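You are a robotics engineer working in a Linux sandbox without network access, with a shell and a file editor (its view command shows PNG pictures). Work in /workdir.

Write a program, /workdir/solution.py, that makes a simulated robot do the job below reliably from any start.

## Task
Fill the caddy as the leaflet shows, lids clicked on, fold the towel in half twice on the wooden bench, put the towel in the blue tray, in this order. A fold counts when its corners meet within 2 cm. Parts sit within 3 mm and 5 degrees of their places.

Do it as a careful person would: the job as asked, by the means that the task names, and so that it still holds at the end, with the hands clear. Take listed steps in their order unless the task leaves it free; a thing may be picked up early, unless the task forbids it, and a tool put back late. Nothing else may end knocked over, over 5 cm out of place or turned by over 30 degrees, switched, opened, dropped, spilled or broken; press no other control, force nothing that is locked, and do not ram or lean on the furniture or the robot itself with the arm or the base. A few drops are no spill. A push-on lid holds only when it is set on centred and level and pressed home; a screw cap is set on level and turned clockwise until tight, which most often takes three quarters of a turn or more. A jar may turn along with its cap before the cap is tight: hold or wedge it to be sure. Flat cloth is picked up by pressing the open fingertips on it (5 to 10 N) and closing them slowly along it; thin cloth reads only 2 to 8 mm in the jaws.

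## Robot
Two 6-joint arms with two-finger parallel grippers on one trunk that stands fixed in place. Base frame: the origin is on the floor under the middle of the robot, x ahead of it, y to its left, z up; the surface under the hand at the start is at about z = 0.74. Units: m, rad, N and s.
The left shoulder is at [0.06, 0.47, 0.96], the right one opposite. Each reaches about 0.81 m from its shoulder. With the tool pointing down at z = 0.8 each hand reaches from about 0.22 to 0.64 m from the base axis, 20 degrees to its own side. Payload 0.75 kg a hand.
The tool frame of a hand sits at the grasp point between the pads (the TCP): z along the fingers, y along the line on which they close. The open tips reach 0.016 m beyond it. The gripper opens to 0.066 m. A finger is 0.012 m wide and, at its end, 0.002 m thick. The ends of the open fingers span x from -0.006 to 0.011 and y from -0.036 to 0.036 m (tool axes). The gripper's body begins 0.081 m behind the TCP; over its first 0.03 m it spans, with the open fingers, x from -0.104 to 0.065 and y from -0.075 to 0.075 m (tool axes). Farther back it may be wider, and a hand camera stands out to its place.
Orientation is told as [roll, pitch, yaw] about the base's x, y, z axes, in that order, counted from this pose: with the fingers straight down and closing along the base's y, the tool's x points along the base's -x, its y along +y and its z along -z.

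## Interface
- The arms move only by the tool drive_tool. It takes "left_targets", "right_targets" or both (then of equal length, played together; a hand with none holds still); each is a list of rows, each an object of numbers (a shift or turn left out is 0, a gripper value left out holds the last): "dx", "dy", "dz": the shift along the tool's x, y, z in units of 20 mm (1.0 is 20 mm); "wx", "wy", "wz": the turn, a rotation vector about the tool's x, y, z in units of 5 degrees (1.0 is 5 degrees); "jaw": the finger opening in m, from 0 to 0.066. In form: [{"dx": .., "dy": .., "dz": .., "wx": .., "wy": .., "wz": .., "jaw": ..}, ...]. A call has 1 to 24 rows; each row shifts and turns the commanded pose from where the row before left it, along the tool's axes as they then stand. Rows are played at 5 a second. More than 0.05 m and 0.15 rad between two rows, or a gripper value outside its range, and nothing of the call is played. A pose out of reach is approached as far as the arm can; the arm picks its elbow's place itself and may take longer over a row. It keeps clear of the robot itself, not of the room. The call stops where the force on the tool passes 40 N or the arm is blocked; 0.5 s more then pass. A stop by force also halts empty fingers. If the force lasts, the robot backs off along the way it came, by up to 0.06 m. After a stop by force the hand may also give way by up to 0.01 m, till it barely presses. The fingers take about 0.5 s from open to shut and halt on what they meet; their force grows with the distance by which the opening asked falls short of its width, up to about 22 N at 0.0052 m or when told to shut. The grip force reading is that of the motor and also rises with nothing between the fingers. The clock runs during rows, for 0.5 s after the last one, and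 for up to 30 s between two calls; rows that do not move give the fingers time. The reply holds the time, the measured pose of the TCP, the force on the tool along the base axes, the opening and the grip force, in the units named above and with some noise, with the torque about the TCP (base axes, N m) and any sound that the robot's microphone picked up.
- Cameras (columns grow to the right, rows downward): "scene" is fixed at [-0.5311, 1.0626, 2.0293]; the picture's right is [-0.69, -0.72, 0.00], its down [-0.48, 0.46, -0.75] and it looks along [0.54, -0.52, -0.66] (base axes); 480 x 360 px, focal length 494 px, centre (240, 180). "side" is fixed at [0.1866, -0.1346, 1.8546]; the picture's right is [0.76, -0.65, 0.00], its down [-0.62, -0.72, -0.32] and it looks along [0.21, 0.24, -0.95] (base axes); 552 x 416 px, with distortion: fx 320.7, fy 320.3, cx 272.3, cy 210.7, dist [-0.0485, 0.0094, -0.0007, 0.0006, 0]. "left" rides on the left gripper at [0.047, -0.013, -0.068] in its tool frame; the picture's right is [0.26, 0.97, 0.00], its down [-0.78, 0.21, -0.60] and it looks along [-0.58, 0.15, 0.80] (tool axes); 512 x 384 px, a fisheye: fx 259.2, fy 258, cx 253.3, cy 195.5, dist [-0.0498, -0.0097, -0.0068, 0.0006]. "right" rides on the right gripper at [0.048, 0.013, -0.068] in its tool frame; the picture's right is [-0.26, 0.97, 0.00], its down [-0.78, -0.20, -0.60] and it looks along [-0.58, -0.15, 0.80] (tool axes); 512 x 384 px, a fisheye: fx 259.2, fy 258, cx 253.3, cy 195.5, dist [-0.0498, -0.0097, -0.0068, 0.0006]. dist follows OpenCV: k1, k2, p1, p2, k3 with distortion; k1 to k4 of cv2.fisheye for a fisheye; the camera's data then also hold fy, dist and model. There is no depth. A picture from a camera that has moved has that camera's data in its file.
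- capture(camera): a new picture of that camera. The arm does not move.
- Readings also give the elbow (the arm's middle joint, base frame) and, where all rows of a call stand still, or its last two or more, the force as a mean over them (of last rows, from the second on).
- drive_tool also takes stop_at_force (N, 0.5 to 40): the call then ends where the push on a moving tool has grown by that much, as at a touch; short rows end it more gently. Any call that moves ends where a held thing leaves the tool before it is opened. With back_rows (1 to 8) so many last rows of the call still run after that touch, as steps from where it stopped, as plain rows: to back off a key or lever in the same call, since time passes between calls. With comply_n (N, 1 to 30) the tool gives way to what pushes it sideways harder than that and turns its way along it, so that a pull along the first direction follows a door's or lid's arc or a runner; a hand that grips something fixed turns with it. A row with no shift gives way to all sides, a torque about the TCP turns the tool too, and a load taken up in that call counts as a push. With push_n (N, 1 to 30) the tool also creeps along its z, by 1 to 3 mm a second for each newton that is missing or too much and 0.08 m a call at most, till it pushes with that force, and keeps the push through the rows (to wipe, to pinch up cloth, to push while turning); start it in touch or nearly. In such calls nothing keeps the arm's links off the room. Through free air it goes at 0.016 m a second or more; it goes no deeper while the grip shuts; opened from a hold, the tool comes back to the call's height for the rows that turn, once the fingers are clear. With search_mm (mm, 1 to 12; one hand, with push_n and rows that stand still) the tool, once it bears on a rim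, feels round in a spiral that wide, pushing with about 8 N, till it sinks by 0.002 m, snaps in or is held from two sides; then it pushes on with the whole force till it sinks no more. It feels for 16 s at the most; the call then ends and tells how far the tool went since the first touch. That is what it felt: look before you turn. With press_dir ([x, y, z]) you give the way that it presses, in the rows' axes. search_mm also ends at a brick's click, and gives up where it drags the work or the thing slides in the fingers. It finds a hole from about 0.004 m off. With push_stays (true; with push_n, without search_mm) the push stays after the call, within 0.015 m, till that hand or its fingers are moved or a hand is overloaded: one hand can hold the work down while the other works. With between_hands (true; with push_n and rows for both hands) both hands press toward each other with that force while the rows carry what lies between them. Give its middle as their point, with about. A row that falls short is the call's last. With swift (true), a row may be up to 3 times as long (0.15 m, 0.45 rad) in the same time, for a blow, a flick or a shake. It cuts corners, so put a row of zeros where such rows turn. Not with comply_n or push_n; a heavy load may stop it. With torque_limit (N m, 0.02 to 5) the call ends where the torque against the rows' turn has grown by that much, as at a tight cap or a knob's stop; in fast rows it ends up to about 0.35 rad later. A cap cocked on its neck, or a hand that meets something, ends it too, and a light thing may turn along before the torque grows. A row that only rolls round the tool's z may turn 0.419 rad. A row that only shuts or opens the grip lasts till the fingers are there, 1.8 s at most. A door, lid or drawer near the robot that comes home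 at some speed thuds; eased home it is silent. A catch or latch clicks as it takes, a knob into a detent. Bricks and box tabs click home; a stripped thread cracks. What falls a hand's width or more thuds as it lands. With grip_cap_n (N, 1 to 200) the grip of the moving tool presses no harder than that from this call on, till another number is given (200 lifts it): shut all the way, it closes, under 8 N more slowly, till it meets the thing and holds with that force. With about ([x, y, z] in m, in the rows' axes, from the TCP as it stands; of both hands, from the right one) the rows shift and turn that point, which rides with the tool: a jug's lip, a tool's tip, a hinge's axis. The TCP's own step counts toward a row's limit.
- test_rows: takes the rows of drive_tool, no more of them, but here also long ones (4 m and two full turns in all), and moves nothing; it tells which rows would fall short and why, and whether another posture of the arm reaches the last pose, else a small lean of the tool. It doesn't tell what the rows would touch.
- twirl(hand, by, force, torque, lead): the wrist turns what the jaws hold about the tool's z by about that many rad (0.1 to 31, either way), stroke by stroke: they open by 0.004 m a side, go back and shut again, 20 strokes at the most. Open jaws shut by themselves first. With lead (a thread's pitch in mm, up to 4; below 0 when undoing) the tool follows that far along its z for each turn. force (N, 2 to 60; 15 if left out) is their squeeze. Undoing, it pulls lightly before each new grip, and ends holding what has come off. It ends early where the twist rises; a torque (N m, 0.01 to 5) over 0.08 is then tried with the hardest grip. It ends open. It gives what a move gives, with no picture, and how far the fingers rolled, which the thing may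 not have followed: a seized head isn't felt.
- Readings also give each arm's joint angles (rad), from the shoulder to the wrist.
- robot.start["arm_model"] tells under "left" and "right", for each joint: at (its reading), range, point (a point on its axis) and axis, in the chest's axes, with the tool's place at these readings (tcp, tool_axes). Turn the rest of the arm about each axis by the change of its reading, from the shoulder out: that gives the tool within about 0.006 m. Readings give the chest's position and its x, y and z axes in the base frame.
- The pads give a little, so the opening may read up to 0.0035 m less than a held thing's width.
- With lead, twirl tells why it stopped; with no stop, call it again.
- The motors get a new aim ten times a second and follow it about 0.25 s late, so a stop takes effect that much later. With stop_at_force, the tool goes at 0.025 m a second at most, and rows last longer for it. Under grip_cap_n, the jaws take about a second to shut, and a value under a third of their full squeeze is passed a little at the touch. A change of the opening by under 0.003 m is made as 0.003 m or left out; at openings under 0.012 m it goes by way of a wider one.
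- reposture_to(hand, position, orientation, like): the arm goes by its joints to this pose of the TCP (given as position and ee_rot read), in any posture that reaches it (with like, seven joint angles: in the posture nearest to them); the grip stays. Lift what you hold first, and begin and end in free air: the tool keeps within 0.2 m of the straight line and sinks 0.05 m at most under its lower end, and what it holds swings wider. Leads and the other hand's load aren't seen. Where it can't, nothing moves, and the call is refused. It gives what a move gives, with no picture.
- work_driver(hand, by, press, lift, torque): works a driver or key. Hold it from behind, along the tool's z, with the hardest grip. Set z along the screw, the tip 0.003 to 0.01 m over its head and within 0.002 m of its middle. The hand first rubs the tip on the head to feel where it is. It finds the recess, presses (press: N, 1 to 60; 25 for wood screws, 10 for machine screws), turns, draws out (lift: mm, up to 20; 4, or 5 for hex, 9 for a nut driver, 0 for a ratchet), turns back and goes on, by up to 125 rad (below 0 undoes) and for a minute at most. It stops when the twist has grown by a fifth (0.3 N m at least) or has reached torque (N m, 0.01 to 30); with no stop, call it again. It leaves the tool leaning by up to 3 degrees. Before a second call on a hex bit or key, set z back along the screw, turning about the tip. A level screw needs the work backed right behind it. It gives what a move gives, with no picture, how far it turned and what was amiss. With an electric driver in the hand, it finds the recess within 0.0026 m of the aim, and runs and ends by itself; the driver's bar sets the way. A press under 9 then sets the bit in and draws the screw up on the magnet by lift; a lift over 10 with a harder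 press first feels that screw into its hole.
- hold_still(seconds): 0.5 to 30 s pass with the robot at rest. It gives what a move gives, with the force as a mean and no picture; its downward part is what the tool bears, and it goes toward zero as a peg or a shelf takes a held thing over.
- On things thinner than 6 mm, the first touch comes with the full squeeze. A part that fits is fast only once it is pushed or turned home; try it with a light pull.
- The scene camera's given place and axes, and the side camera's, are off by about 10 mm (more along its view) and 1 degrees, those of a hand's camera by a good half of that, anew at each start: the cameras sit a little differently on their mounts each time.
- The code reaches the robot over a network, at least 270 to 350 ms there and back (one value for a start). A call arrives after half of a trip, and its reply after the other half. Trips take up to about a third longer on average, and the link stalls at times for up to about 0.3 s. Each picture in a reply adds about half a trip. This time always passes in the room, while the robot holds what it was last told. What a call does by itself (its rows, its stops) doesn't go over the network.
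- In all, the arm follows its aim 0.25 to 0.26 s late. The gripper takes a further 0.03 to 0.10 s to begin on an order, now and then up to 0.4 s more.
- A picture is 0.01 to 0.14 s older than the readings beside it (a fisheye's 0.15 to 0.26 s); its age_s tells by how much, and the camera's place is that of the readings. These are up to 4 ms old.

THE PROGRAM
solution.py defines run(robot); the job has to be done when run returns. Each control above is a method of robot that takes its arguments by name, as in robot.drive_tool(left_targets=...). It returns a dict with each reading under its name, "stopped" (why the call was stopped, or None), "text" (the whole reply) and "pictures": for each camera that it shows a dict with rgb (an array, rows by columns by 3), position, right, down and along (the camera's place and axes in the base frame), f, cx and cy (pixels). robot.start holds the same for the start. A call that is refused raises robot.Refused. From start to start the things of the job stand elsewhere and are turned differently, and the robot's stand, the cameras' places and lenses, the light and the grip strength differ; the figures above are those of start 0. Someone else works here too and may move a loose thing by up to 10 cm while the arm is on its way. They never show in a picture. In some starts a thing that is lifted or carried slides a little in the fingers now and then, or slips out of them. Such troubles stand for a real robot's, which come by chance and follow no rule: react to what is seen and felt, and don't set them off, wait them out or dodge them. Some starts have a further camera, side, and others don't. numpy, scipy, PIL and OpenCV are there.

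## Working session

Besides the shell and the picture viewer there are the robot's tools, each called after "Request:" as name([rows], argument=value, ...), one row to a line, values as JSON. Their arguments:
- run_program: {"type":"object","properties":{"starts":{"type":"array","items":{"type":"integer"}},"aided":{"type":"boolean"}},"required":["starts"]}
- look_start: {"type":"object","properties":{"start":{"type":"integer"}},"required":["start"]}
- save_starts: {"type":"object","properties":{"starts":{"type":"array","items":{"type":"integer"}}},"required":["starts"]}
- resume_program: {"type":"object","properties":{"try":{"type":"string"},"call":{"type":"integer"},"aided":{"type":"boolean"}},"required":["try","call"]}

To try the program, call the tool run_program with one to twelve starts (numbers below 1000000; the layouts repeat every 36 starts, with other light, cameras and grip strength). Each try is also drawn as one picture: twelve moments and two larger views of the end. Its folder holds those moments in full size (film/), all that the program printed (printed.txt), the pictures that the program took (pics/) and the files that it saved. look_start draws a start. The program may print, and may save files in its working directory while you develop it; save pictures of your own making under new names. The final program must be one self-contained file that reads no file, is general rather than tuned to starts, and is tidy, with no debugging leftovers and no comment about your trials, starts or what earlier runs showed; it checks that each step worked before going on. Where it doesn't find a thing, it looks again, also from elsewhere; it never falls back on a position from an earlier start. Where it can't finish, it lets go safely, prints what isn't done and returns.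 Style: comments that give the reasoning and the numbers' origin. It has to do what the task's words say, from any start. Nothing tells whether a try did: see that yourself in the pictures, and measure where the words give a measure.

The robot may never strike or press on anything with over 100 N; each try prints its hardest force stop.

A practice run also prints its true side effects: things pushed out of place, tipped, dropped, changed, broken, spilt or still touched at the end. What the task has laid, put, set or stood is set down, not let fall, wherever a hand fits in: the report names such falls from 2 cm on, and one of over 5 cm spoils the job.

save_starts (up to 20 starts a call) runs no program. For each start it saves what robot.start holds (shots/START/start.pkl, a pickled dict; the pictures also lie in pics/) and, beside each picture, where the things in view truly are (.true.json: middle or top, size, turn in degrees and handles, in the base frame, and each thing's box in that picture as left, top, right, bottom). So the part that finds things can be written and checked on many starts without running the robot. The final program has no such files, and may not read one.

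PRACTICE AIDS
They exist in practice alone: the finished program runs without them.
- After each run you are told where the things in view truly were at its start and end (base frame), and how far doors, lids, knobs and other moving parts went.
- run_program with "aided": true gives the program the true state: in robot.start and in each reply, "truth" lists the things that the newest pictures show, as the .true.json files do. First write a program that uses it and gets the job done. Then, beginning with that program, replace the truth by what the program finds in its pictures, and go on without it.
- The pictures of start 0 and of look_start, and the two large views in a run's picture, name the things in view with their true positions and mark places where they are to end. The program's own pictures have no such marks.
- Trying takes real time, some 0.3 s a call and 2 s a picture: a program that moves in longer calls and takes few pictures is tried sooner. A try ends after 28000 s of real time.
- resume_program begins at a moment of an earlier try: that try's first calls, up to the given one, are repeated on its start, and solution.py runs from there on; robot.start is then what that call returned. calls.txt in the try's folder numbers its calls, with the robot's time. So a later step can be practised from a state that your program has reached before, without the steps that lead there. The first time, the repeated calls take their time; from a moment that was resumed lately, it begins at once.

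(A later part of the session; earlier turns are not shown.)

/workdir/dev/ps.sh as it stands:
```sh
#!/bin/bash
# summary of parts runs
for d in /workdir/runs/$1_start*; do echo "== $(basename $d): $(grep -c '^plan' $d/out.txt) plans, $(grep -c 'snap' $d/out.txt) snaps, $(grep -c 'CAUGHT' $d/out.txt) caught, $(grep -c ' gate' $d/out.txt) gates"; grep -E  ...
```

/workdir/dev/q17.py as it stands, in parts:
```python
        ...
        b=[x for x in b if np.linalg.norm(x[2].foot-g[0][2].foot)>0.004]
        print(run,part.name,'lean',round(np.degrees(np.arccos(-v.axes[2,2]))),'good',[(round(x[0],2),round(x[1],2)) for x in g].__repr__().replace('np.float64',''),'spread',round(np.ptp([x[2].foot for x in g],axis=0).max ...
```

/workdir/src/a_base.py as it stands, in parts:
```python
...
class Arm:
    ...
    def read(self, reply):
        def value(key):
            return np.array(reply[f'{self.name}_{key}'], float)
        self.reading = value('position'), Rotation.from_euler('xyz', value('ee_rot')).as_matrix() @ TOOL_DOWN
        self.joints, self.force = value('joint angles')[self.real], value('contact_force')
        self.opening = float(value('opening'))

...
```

```bash
cd /workdir; dev/ps.sh 032 | cut -c1-130 | uniq -c | head -70
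```

```text
      1 == 032_start11: 8 plans, 4 snaps, 0 caught, 10 gates
      1 ASTRAY the caddy has moved
      1 == 032_start18: 10 plans, 4 snaps, 3 caught, 17 gates
      1 plan sugar shaker [0.7921 0.4298 0.74  ] -3 50 False 140.6
      1 plan bottle lid [0.7525 0.3116 0.74  ] -13 45 False 302.0
      1 == 032_start21: 8 plans, 4 snaps, 0 caught, 8 gates
      1 == 032_start27: 7 plans, 1 snaps, 6 caught, 16 gates
      8 ASTRAY the caddy has moved
      1 Trouble the caddy has moved
      1 == 032_start30: 8 plans, 4 snaps, 0 caught, 14 gates
      1 == 032_start32: 8 plans, 4 snaps, 3 caught, 13 gates
      1 == 032_start34: 12 plans, 3 snaps, 29 caught, 46 gates
      3 ASTRAY the caddy has moved
      1 [330] STOPPED stopped in row 4 (left hand): the held thing left the tool; the commanded pose is now the measured one
      1 [330] heard: thud
      1 [330] t=609.3 LOST l p=[0.5583 0.42   1.0418] e=[0. 0. 0.] eR=[0. 0. 0.] F=[ 1.3 -0.3  0.8] jaw=0.0
      1 ASTRAY the shaker lid slipped out of the fingers
      1 Trouble a part does not go home
      1 == 032_start4: 8 plans, 4 snaps, 2 caught, 11 gates
      1 == 032_start5: 10 plans, 4 snaps, 0 caught, 10 gates
      1 plan syrup bottle [0.7985 0.3709 0.74  ] -8 50 False 47.0
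      1 ASTRAY the bottle lid has moved
      1 == 032_start6: 9 plans, 4 snaps, 0 caught, 14 gates
      1 plan oil bottle [0.7755 0.3957 0.74  ] -6 45 False 96.9
```

```bash
cd /workdir; f(){ sed 's/np.float64//g; s/  */ /g' | cut -c1-125; }; grep -n "^plan\|CAUGHT\|ASTRAY" runs/032_start27/out.txt | cut -c1-60 | tr '\n' ';'; echo; awk '/^plan bottle lid/{n++} n==2' runs/032_start27/out.txt | head -48 | f
```

```text
12:plan syrup bottle [0.6761 0.336  0.74  ] -12 15 True 85.7;32:plan oil bottle [0.2933 0.4665 0.74  ] -1 15 True 131.5;54:plan sugar shaker [0.6634 0.2547 0.74  ] -10 25 True 178.;76:CAUGHT;91:CAUGHT;101:CAUGHT;115:CAUGHT;124:CAUGHT;140:CAUGHT;147:plan sugar shaker [0.3184 0.4684 0.74  ] -30 15 True 317;167:plan cocoa shaker [0.6111 0.5247 0.74  ] 6 15 True 355.5;187:plan bottle lid [0.5466 0.4529 0.74  ] -2 15 True 397.5;209:plan bottle lid [0.7331 0.2951 0.74  ] -15 35 True 436.4;222:ASTRAY the caddy has moved;236:ASTRAY the caddy has moved;250:ASTRAY the caddy has moved;264:ASTRAY the caddy has moved;278:ASTRAY the caddy has moved;292:ASTRAY the caddy has moved;306:ASTRAY the caddy has moved;320:ASTRAY the caddy has moved;
plan bottle lid [0.7331 0.2951 0.74 ] -15 35 True 436.4
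[250] above bottle lid q=1.00 tilt=[-0.5 0.1] err [-1.7 -2.7 3.2] true [0.733, 0.297, 0.757] tilt 0
[254] at bottle lid q=0.83 tilt=[-0.2 -0.1] err [-1.7 -2.9 3.4] true [0.733, 0.297, 0.757] tilt 0
 grip miss [-0.5 -0.8 -2.7]
set 0.0098 7.533887207062461
[258] held bottle lid q=0.97 tilt=[0.7 1.5] err [-3.8 -6.5 2.1] true [0.306, 0.327, 0.907] tilt 1
 slid [ 2.4 0.2 -0.5] 36.1 [(0.97), (0.97)]
[258] caddy caddy q=0.81 tilt=[-0.2 0.3] err [-3.6 -7.9 1.2] true [0.274, 0.356, 0.755] tilt 0
[258] vessel oil bottle q=0.76 tilt=[0.1 0.3] err [-4. -7.1 1.5] true [0.304, 0.325, 0.807] tilt 0
 off [ 1.9 2. 53.5] place [0.3001 0.318 0.8388]
[261] held bottle lid q=1.00 tilt=[-0.3 0.2] err [-4. -6. 0.6] true [0.305, 0.326, 0.879] tilt 1
 slid [ 0. -0.1 -0.1] 35.9 [(1.0), (1.0)]
[261] caddy caddy q=0.00 tilt=[0. 0.] err [-3.6 -7.9 1.2] true [0.274, 0.356, 0.755] tilt 0
ASTRAY the caddy has moved
[276] found caddy q=0.00 tilt=[0. 0.] err [1.6 2.9 0. ] true [0.274, 0.356, 0.755] tilt 0
[276] found leaflet q=0.00 tilt=[0. 0.] err [18.4 -5.5 -0.5] true [0.71, -0.004, 0.873] tilt 0
[276] found syrup bottle q=0.00 tilt=[0. 0.] err [ 1.6 2.8 -0. ] true [0.306, 0.386, 0.807] tilt 0
[276] found oil bottle q=0.00 tilt=[0. 0.] err [ 1.5 1.8 -0. ] true [0.304, 0.325, 0.807] tilt 0
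[276] found sugar shaker q=0.00 tilt=[0. 0.] err [0.6 1.9 0. ] true [0.245, 0.389, 0.78] tilt 0
[276] found cocoa shaker q=0.00 tilt=[0. 0.] err [0.5 2. 0. ] true [0.243, 0.327, 0.78] tilt 0
[276] found bottle lid q=0.00 tilt=[0. 0.] err [1.6 2.8 0.1] true [0.306, 0.386, 0.854] tilt 0
[276] found shaker lid q=0.00 tilt=[0. 0.] err [ 1.5 -0. 0.2] true [0.56, 0.326, 0.747] tilt 0
[276] found shaker lid q=0.00 tilt=[0. 0.] err [1.4 3.1 0.2] true [0.398, 0.367, 0.747] tilt 0
set 0.009600000000000001 18.037492094201177
[278] held bottle lid q=1.00 tilt=[ 0.1 -0.2] err [-2.1 -5.3 3. ] true [0.306, 0.332, 1.019] tilt 1
 slid [ 0.7 0. -0.2] 36.5 [(1.0), (1.0)]
[278] caddy caddy q=0.00 tilt=[0. 0.] err [1.6 2.9 0. ] true [0.274, 0.356, 0.755] tilt 0
ASTRAY the caddy has moved
[292] found caddy q=0.00 tilt=[0. 0.] err [1. 0.3 0. ] true [0.274, 0.356, 0.755] tilt 0
[292] found leaflet q=0.00 tilt=[0. 0.] err [18.4 -5.5 -0.5] true [0.71, -0.004, 0.873] tilt 0
[292] found syrup bottle q=0.00 tilt=[0. 0.] err [ 1. 0.3 -0. ] true [0.306, 0.386, 0.807] tilt 0
[292] found oil bottle q=0.00 tilt=[0. 0.] err [ 0.9 -0.7 -0. ] true [0.304, 0.325, 0.807] tilt 0
[292] found sugar shaker q=0.00 tilt=[0. 0.] err [ 0.1 -0.6 0. ] true [0.245, 0.389, 0.78] tilt 0
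[292] found cocoa shaker q=0.00 tilt=[0. 0.] err [-0. -0.6 0. ] true [0.243, 0.327, 0.78] tilt 0
[292] found bottle lid q=0.00 tilt=[0. 0.] err [1. 0.3 0.1] true [0.306, 0.386, 0.854] tilt 0
[292] found shaker lid q=0.00 tilt=[0. 0.] err [1.6 0.6 0.2] true [0.56, 0.326, 0.747] tilt 0
[292] found shaker lid q=0.00 tilt=[0. 0.] err [1.3 3.2 0.2] true [0.398, 0.367, 0.747] tilt 0
set 0.009600000000000001 18.054294921643912
[294] held bottle lid q=1.00 tilt=[-0.5 -0.1] err [-2.2 -5.5 2.4] true [0.305, 0.329, 1.017] tilt 2
 slid [ 0.7 -0. -0.1] 36.6 [(1.0), (1.0)]
[294] caddy caddy q=0.00 tilt=[0. 0.] err [1. 0.3 0. ] true [0.274, 0.356, 0.755] tilt 0
ASTRAY the caddy has moved
[300] found caddy q=0.00 tilt=[0. 0.] err [1. 1.2 0. ] true [0.274, 0.356, 0.755] tilt 0
[300] found leaflet q=0.00 tilt=[0. 0.] err [18.4 -5.5 -0.5] true [0.71, -0.004, 0.873] tilt 0
[300] found syrup bottle q=0.00 tilt=[0. 0.] err [ 0.8 1.4 -0. ] true [0.306, 0.386, 0.807] tilt 0
[300] found oil bottle q=0.00 tilt=[0. 0.] err [ 1.2 0.4 -0. ] true [0.304, 0.325, 0.807] tilt 0
[300] found sugar shaker q=0.00 tilt=[0. 0.] err [-0.2 0. 0. ] true [0.245, 0.389, 0.78] tilt 0
[300] found cocoa shaker q=0.00 tilt=[0. 0.] err [0.2 0. 0. ] true [0.243, 0.327, 0.78] tilt 0
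```

```bash
cd /workdir; f(){ sed 's/np.float64//g; s/  */ /g' | cut -c1-125; }; grep  "^plan\|CAUGHT\|ASTRAY" runs/032_start34/out.txt | cut -c1-60 | uniq -c| tr -s ' ' | tr '\n' ';'; echo; awk '/^plan shaker lid/{n++} n==3' runs/032_start34/out.txt | head -44 | f
```

```text
 1 plan syrup bottle [0.4769 0.4982 0.74 ] 4 15 True 58.2; 1 plan oil bottle [0.5364 0.3516 0.74 ] -14 15 True 114.6; 1 plan sugar shaker [0.3734 0.5029 0.74 ] 6 15 True 169.1; 1 plan cocoa shaker [0.6396 0.2629 0.74 ] -20 15 True 225.0; 1 plan bottle lid [0.6627 0.4481 0.74 ] -2 15 True 275.9; 3 CAUGHT; 1 plan bottle lid [0.5563 0.4902 0.74 ] 2 15 True 359.7; 1 plan shaker lid [0.5589 0.2619 0.74 ] -23 15 True 405.1; 1 CAUGHT; 1 plan shaker lid [0.7321 0.3297 0.74 ] -12 35 True 467.3; 1 ASTRAY the caddy has moved; 1 CAUGHT; 2 ASTRAY the caddy has moved; 1 ASTRAY the shaker lid slipped out of the fingers; 1 plan shaker lid [0.5766 0.3915 0.74 ] -9 15 True 618.5; 6 CAUGHT; 1 plan shaker lid [0.4608 0.4501 0.74 ] -33 15 True 762.9; 6 CAUGHT; 1 plan shaker lid [0.4608 0.4501 0.74 ] -33 15 True 881.2; 6 CAUGHT; 1 plan shaker lid [0.4604 0.45 0.74 ] -53 15 True 1028.1; 6 CAUGHT;
plan shaker lid [0.5766 0.3915 0.74 ] -9 15 True 618.5
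[340] above shaker lid q=0.96 tilt=[0.3 0.4] err [0.7 6.3 1.5] true [0.568, 0.402, 0.747] tilt 180
[345] at shaker lid q=1.00 tilt=[0.5 0.6] err [0.4 7.1 1.6] true [0.568, 0.402, 0.747] tilt 180
 grip miss [1.6 1.4 0.3]
set 0.009600000000000001 186.8404182095513
[350] held shaker lid q=0.94 tilt=[-0.3 -0.3] err [ 0.9 -1.6 5.6] true [0.437, 0.36, 0.893] tilt 177
 slid [-2.5 0.9 -2.4] 15.7 [(0.94), (0.94)]
[350] caddy caddy q=0.67 tilt=[-0.8 0.7] err [-0.8 -6.7 2.1] true [0.395, 0.346, 0.755] tilt 0
[350] vessel cocoa shaker q=0.67 tilt=[-0.9 1.1] err [-0.2 -5.4 2.5] true [0.432, 0.368, 0.78] tilt 0
 off [ 6.5 -4.6 84.8] place [0.4315 0.363 0.8066]
[353] held shaker lid q=0.86 tilt=[-0. -0.3] err [ 1. -1.7 5.5] true [0.431, 0.365, 0.829] tilt 178
 slid [ 0.1 -0. -0. ] 15.3 [(0.86), (0.86)]
[353] caddy caddy q=0.76 tilt=[-0.6 -0.6] err [-3.6 -3.7 6.5] true [0.395, 0.346, 0.755] tilt 0
[353] vessel cocoa shaker q=0.63 tilt=[-2.1 0.4] err [ 0.7 -2.7 8.3] true [0.432, 0.368, 0.78] tilt 0
 off [ 0.2 -2.1 15. ] place [0.4318 0.3655 0.8124]
 gate [1.1 0.8 4.8]
 gate [1.3 0.1 5.3]
 gate [-1.1 0.4 3.2]
 press 0.007 0.0 [-0.6 0. 6.1] [-1.8 0.4 2. ] 0.0393
 press 0.004 0.0 [ 0.4 -0.6 5.4] [-0.8 -0.2 5.9] 0.0393
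 press 0.0 4 [ 1.3 -0.9 4.9] [ 2.3 0.9 15.9] 0.0393
 press 0.0 10 [ 1.9 -1.3 4.7] [-3.7 2.9 20.7] 0.0393
 press 0.0 16 [ 2.2 -1.4 4.5] [-2.1 1.4 24.8] 0.0393
 press 0.0 22 [ 2.7 -1.4 4.2] [ 0.2 1.3 31. ] 0.0393
CAUGHT
[372] held shaker lid q=0.94 tilt=[-0.4 0.1] err [ 1. -1.8 6.6] true [0.432, 0.369, 0.838] tilt 179
 slid [-0.1 0.1 -0.3] 15.3 [(0.94), (0.94)]
[372] caddy caddy q=0.59 tilt=[-0.2 -0.6] err [-1.1 -4.5 7.6] true [0.395, 0.346, 0.755] tilt 0
[372] vessel cocoa shaker q=0.66 tilt=[-1.8 0. ] err [ 0.6 -3.4 9.3] true [0.433, 0.368, 0.78] tilt 0
 off [ 0.1 2.6 24. ] place [0.4329 0.3646 0.8134]
 gate [ 0.6 -0.3 2.1]
 press 0.007 0.0 [-0.4 -0.1 6.6] [ 2.2 -0.1 1.7] 0.0393
 press 0.004 0.0 [-0.4 -0.3 5. ] [ 0.8 -0.7 3.1] 0.0393
 press 0.0 4 [-0.1 -0.7 3.8] [-0.2 0.4 11.2] 0.0393
 press 0.0 10 [ 0.5 -0.9 3.6] [ 3.5 0.4 19.6] 0.0393
 press 0.0 16 [ 1. -1.2 3.5] [-3.2 1.9 24.9] 0.0393
 press 0.0 22 [ 1.2 -1.2 3.4] [-1.6 1.6 30.8] 0.0393
CAUGHT
[385] held shaker lid q=0.94 tilt=[-0.3 0.8] err [ 0.5 -2.2 5.7] true [0.432, 0.367, 0.838] tilt 179
 slid [-0. -0. 0.] 15.2 [(0.94), (0.94)]
[385] caddy caddy q=0.77 tilt=[-0.2 -1. ] err [-0.6 -3.8 7.5] true [0.395, 0.345, 0.755] tilt 0
[385] vessel cocoa shaker q=0.55 tilt=[-1.7 -0.1] err [ 0.7 -2.8 8.9] true [0.433, 0.367, 0.78] tilt 0
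 off [-0.5 0.6 23.5] place [0.433 0.3642 0.813 ]
 gate [0.3 0. 3.7]
```

```bash
cd /workdir; cat > dev/cs.py <<'EOF'
# compact account of the set-in attempts that were caught
import sys,re,glob,numpy as np
num=lambda s:np.array([float(x) for x in s.split()])
for d in sorted(glob.glob(f'/workdir/runs/{sys.argv[1]}*/out.txt')):
    for blk in open(d).read().split('\nplan ')[1:]:
        if 'CAUGHT' not in blk and len(sys.argv)<3: continue
        print(d.split('/')[-2],blk.split('\n')[0][:50],*re.findall(r'\nset \S+ (\S{3})',blk)); n=0
        for att in re.split('CAUGHT',blk)[:4]:
            g=lambda k:re.findall(r'\[(\d+)\] '+k+r'.*q=(\S+) tilt=\[(.*?)\] err \[(.*?)\]',att)
            h,c,v=g('held'),g('caddy'),g('vessel'); P=re.findall(r'press (\S+) (\S+) \[(.*?)\] \[(.*?)\]',att)
            if not h or not c or not P: continue
            r=(v or c)[-1]
            print('   call',h[-1][0],'q',h[-1][1],c[-1][1],v[-1][1] if v else '','vis',(num(h[-1][3])-num(r[3])).round(1),'|',' '.join(f"{num(p[2])}F{num(p[3])[2]:.0f}" for p in P[:4]).replace('  ',' '))
EOF
python dev/cs.py 032 | grep -v "^$" | head -48
```

```text
032_start18 shaker lid [0.3606 0.5034 0.74  ] -24 15 True 418. 3.1
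   call 249 q 0.91 0.81 0.76 vis [ 0.5 -0.4  0.5] | [-0.9 -0.5 7.3]F3 [-0.1 -1.3 7. ]F6
   call 261 q 1.00 0.98 0.69 vis [-0.3 -0.1  0.7] | [ 3.1 -0.9 9. ]F4 [ 4.1 -1.3 8.5]F9
   call 270 q 0.97 0.96 0.67 vis [-0.3 -0.3  0.3] | [ 0.9 -0.5 7.5]F5 [ 1.4 -0.5 7.1]F10
   call 279 q 0.94 0.93 0.76 vis [ 0.  -0.3  0.6] | [-0.4 0.7 7.1]F4 [ 0.4 -0.5 5.8]F6 [-1. -0.6 0.9]F7 [-1.1 -0.8 -0.2]F13
032_start27 sugar shaker [0.6634 0.2547 0.74  ] -10 25 True 17 38.
   call 94 q 0.93 0.85  vis [-0.2 -0.5  0.9] | [-1.2 0.7 21.4]F2 [-0.3 -0.5 17.8]F1 [-0.9 -0.4 16.3]F3 [-1. -0.2 16.2]F3
   call 106 q 0.93 0.80  vis [-0.4 -0.3  0.3] | [ 0.1 -0.3 20.7]F4 [-0.3 0.1 19.3]F4 [-0.4 0.2 19. ]F2 [-0.5 0.2 18.9]F2
   call 118 q 0.93 0.84  vis [-0.1  0.   0.2] | [-0.2 0.4 21.4]F4 [-0.4 0.5 20.1]F4
   call 130 q 0.95 0.84  vis [-0.3 -0.2  1. ] | [ 0.1 -0.9 21. ]F2 [ 0. -1. 19.4]F3 [ 0. -1. 19.]F4 [ 0.1 -1. 18.8]F4
032_start32 bottle lid [0.3597 0.5237 0.74  ] 10 15 True 255.0 -4.
   call 162 q 1.00 0.86 0.84 vis [ 0.9  0.4 -0.7] | [ 1.2 -1. 11.2]F4 [ 3.1 -0.8 9.7]F10
   call 171 q 1.00 0.92 0.88 vis [-0.4  0.6  0.7] | [ 0.8 -0.7 11.7]F6 [ 3.5 -1.4 11. ]F12
   call 180 q 0.97 0.84 0.88 vis [ 0.5  0.6 -0.5] | [ 1.4 -0.2 11.5]F5 [ 3. -1.2 10.9]F9
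   call 195 q 0.97 0.91 0.89 vis [ 0.   0.7 -0.1] | [ 0.5 -1.4 11.5]F4 [ 0.5 -0.8 7.6]F3 [ 0.6 -0.5 1.2]F8 [0.7 0.2 0.1]F15
032_start34 bottle lid [0.6627 0.4481 0.74  ] -2 15 True 275.9 177
   call 157 q 0.94 0.84 0.75 vis [2.2 1.7 1. ] | [ 1. -0.5 10.8]F2 [ 1.3 0.2 10.4]F8
   call 166 q 0.91 0.95 0.76 vis [1.4 2.4 0.8] | [ 0.4 0.2 11.3]F6 [ 1.2 0. 10.7]F12
   call 178 q 0.88 1.00 0.77 vis [1.6 1.9 1.4] | [ 0.3 1. 11.4]F4 [ 0.8 0.9 11.1]F12
   call 187 q 0.79 0.97 0.86 vis [1.5 2.2 1.1] | [ 0.6 0.3 10.5]F4 [0.9 0.6 6.5]F3 [ 0.5 -0.4 1.1]F10 [-0. -0.7 1.2]F-3
032_start34 shaker lid [0.5589 0.2619 0.74  ] -23 15 True 405. 177
   call 238 q 0.85 0.75 0.97 vis [0.4 1.3 1.2] | [ 0.7 -0.9 7.3]F3 [ 0.8 -0.8 6.8]F7
   call 250 q 0.74 0.55 0.87 vis [0.3 1.1 3.5] | [0.3 0.5 8.4]F6 [ 0.2 -0.3 5.2]F2 [1.1 0.4 3.5]F12 [1.4 0.6 2.3]F16
032_start34 shaker lid [0.7321 0.3297 0.74  ] -12 35 True 467. 197 186 186
   call 298 q 0.91 0.54 0.30 vis [ 5.6 14.9  6.7] | [-0.1 -0.3 11.6]F11 [ 0. -0.4 11.5]F14
032_start34 shaker lid [0.5766 0.3915 0.74  ] -9 15 True 618.5 186
   call 353 q 0.86 0.76 0.63 vis [ 0.3  1.  -2.8] | [-0.6 0.  6.1]F2 [ 0.4 -0.6 5.4]F6 [ 1.3 -0.9 4.9]F16 [ 1.9 -1.3 4.7]F21
   call 372 q 0.94 0.59 0.66 vis [ 0.4  1.6 -2.7] | [-0.4 -0.1 6.6]F2 [-0.4 -0.3 5. ]F3 [-0.1 -0.7 3.8]F11 [ 0.5 -0.9 3.6]F20
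   call 385 q 0.94 0.77 0.55 vis [-0.2  0.6 -3.2] | [-1.9 0.6 6. ]F2 [-0.8 0.2 5.1]F6 [ 0.1 -0.4 4. ]F16 [ 1.1 -0.4 3.9]F21
   call 398 q 0.97 1.00 0.73 vis [-0.4  2.   0.9] | [-0.7 0.1 8.6]F4 [-0.2 -0.  8. ]F10
032_start34 shaker lid [0.4608 0.4501 0.74  ] -33 15 True 762. 187
   call 446 q 0.81 0.81 0.77 vis [0.  1.5 1.4] | [ 0.3 -0.8 9.1]F6 [ 0.6 -0.9 8.7]F11
   call 455 q 0.79 0.80 0.79 vis [0.1 2.  1.5] | [ 1.1 -0.3 9.2]F6 [ 1.8 -0.9 9. ]F12
   call 464 q 0.91 0.89 0.81 vis [0.1 1.9 1.6] | [ 0.7 -0.9 9.1]F5 [ 0.8 -0.9 8.7]F9
   call 473 q 0.97 0.85 0.78 vis [0.9 2.  1.1] | [ 0.9 -0.1 9.4]F6 [ 1.4 -0.4 9.1]F11
032_start34 shaker lid [0.4608 0.4501 0.74  ] -33 15 True 881. 187
   call 527 q 1.00 0.75 0.73 vis [-1.3  1.7 -3.6] | [-0.1 0.3 6.9]F2 [0.4 0.1 4.4]F3 [ 0.9 -0.6 3.3]F13 [ 1.4 -0.8 3.1]F19
   call 540 q 0.89 0.85 0.64 vis [ 0.1  1.5 -5.6] | [ 0.5 -1.1 7.2]F2 [-0.3 -1.1 4.4]F2 [ 0.4 -1.3 2. ]F11 [ 0.7 -1.5 1.6]F16
   call 553 q 0.97 0.84 0.57 vis [-0.1  2.2 -5.6] | [-0.5 -0.4 6. ]F3 [-0.7 0.  3.1]F2 [-0.1 -0.1 1.8]F10 [ 0.1 -0.1 1.5]F17
   call 566 q 0.94 0.79 0.59 vis [-0.2  2.3 -6.3] | [-0.9 -0.8 6.4]F2 [-0.5 -1.1 3.8]F3 [ 0.1 -1.4 0.9]F12 [ 0.1 -1.5 0.8]F16
032_start34 shaker lid [0.4604 0.45   0.74  ] -53 15 True 1028 187
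   call 626 q 1.00 0.71 0.56 vis [-1.3  1.1 -7.3] | [-0.2 -0.7 7.3]F3 [ 0.7 -0.9 4.1]F2 [ 0.7 -1.4 0.8]F7 [ 0.7 -1.7 0.4]F14
   call 639 q 0.97 0.62 0.53 vis [-1.5  0.7 -8. ] | [0.4 0.3 7.9]F3 [ 0.1 -0.1 5.2]F3 [0.5 0.1 0. ]F6 [ 0.5 0.1 -0.4]F12
   call 655 q 0.97 0.62 0.44 vis [-1.6  0.7 -8.5] | [ 0.2 -0.1 9. ]F1 [1. 0.3 5.8]F2 [-0.2 0.6 -1.5]F3 [-1.8 0.5 -3.5]F8
   call 671 q 0.97 0.68 0.44 vis [-1.9  1.2 -7.7] | [-0.2 -0.2 6.8]F2 [ 0.4 -0.3 4.3]F2 [ 0.2 -0.4 -2.3]F3 [ 0.3 -0.3 -2.9]F10
032_start4 cocoa shaker [0.7562 0.4901 0.74  ] 2 35 True 175. 45.
   call 109 q 0.75 0.83  vis [-1.5  0.5  0.5] | [-0.6 1.5 21.9]F6 [ 0.5 1.2 21.5]F18
   call 118 q 0.74 0.83  vis [-0.7  0.6  0.6] | [ 0.6 0.3 21.2]F2 [ 0.1 -0.4 16.8]F4 [-0. -0.6 5.3]F4 [-0.2 -0.2 -0.1]F1
```

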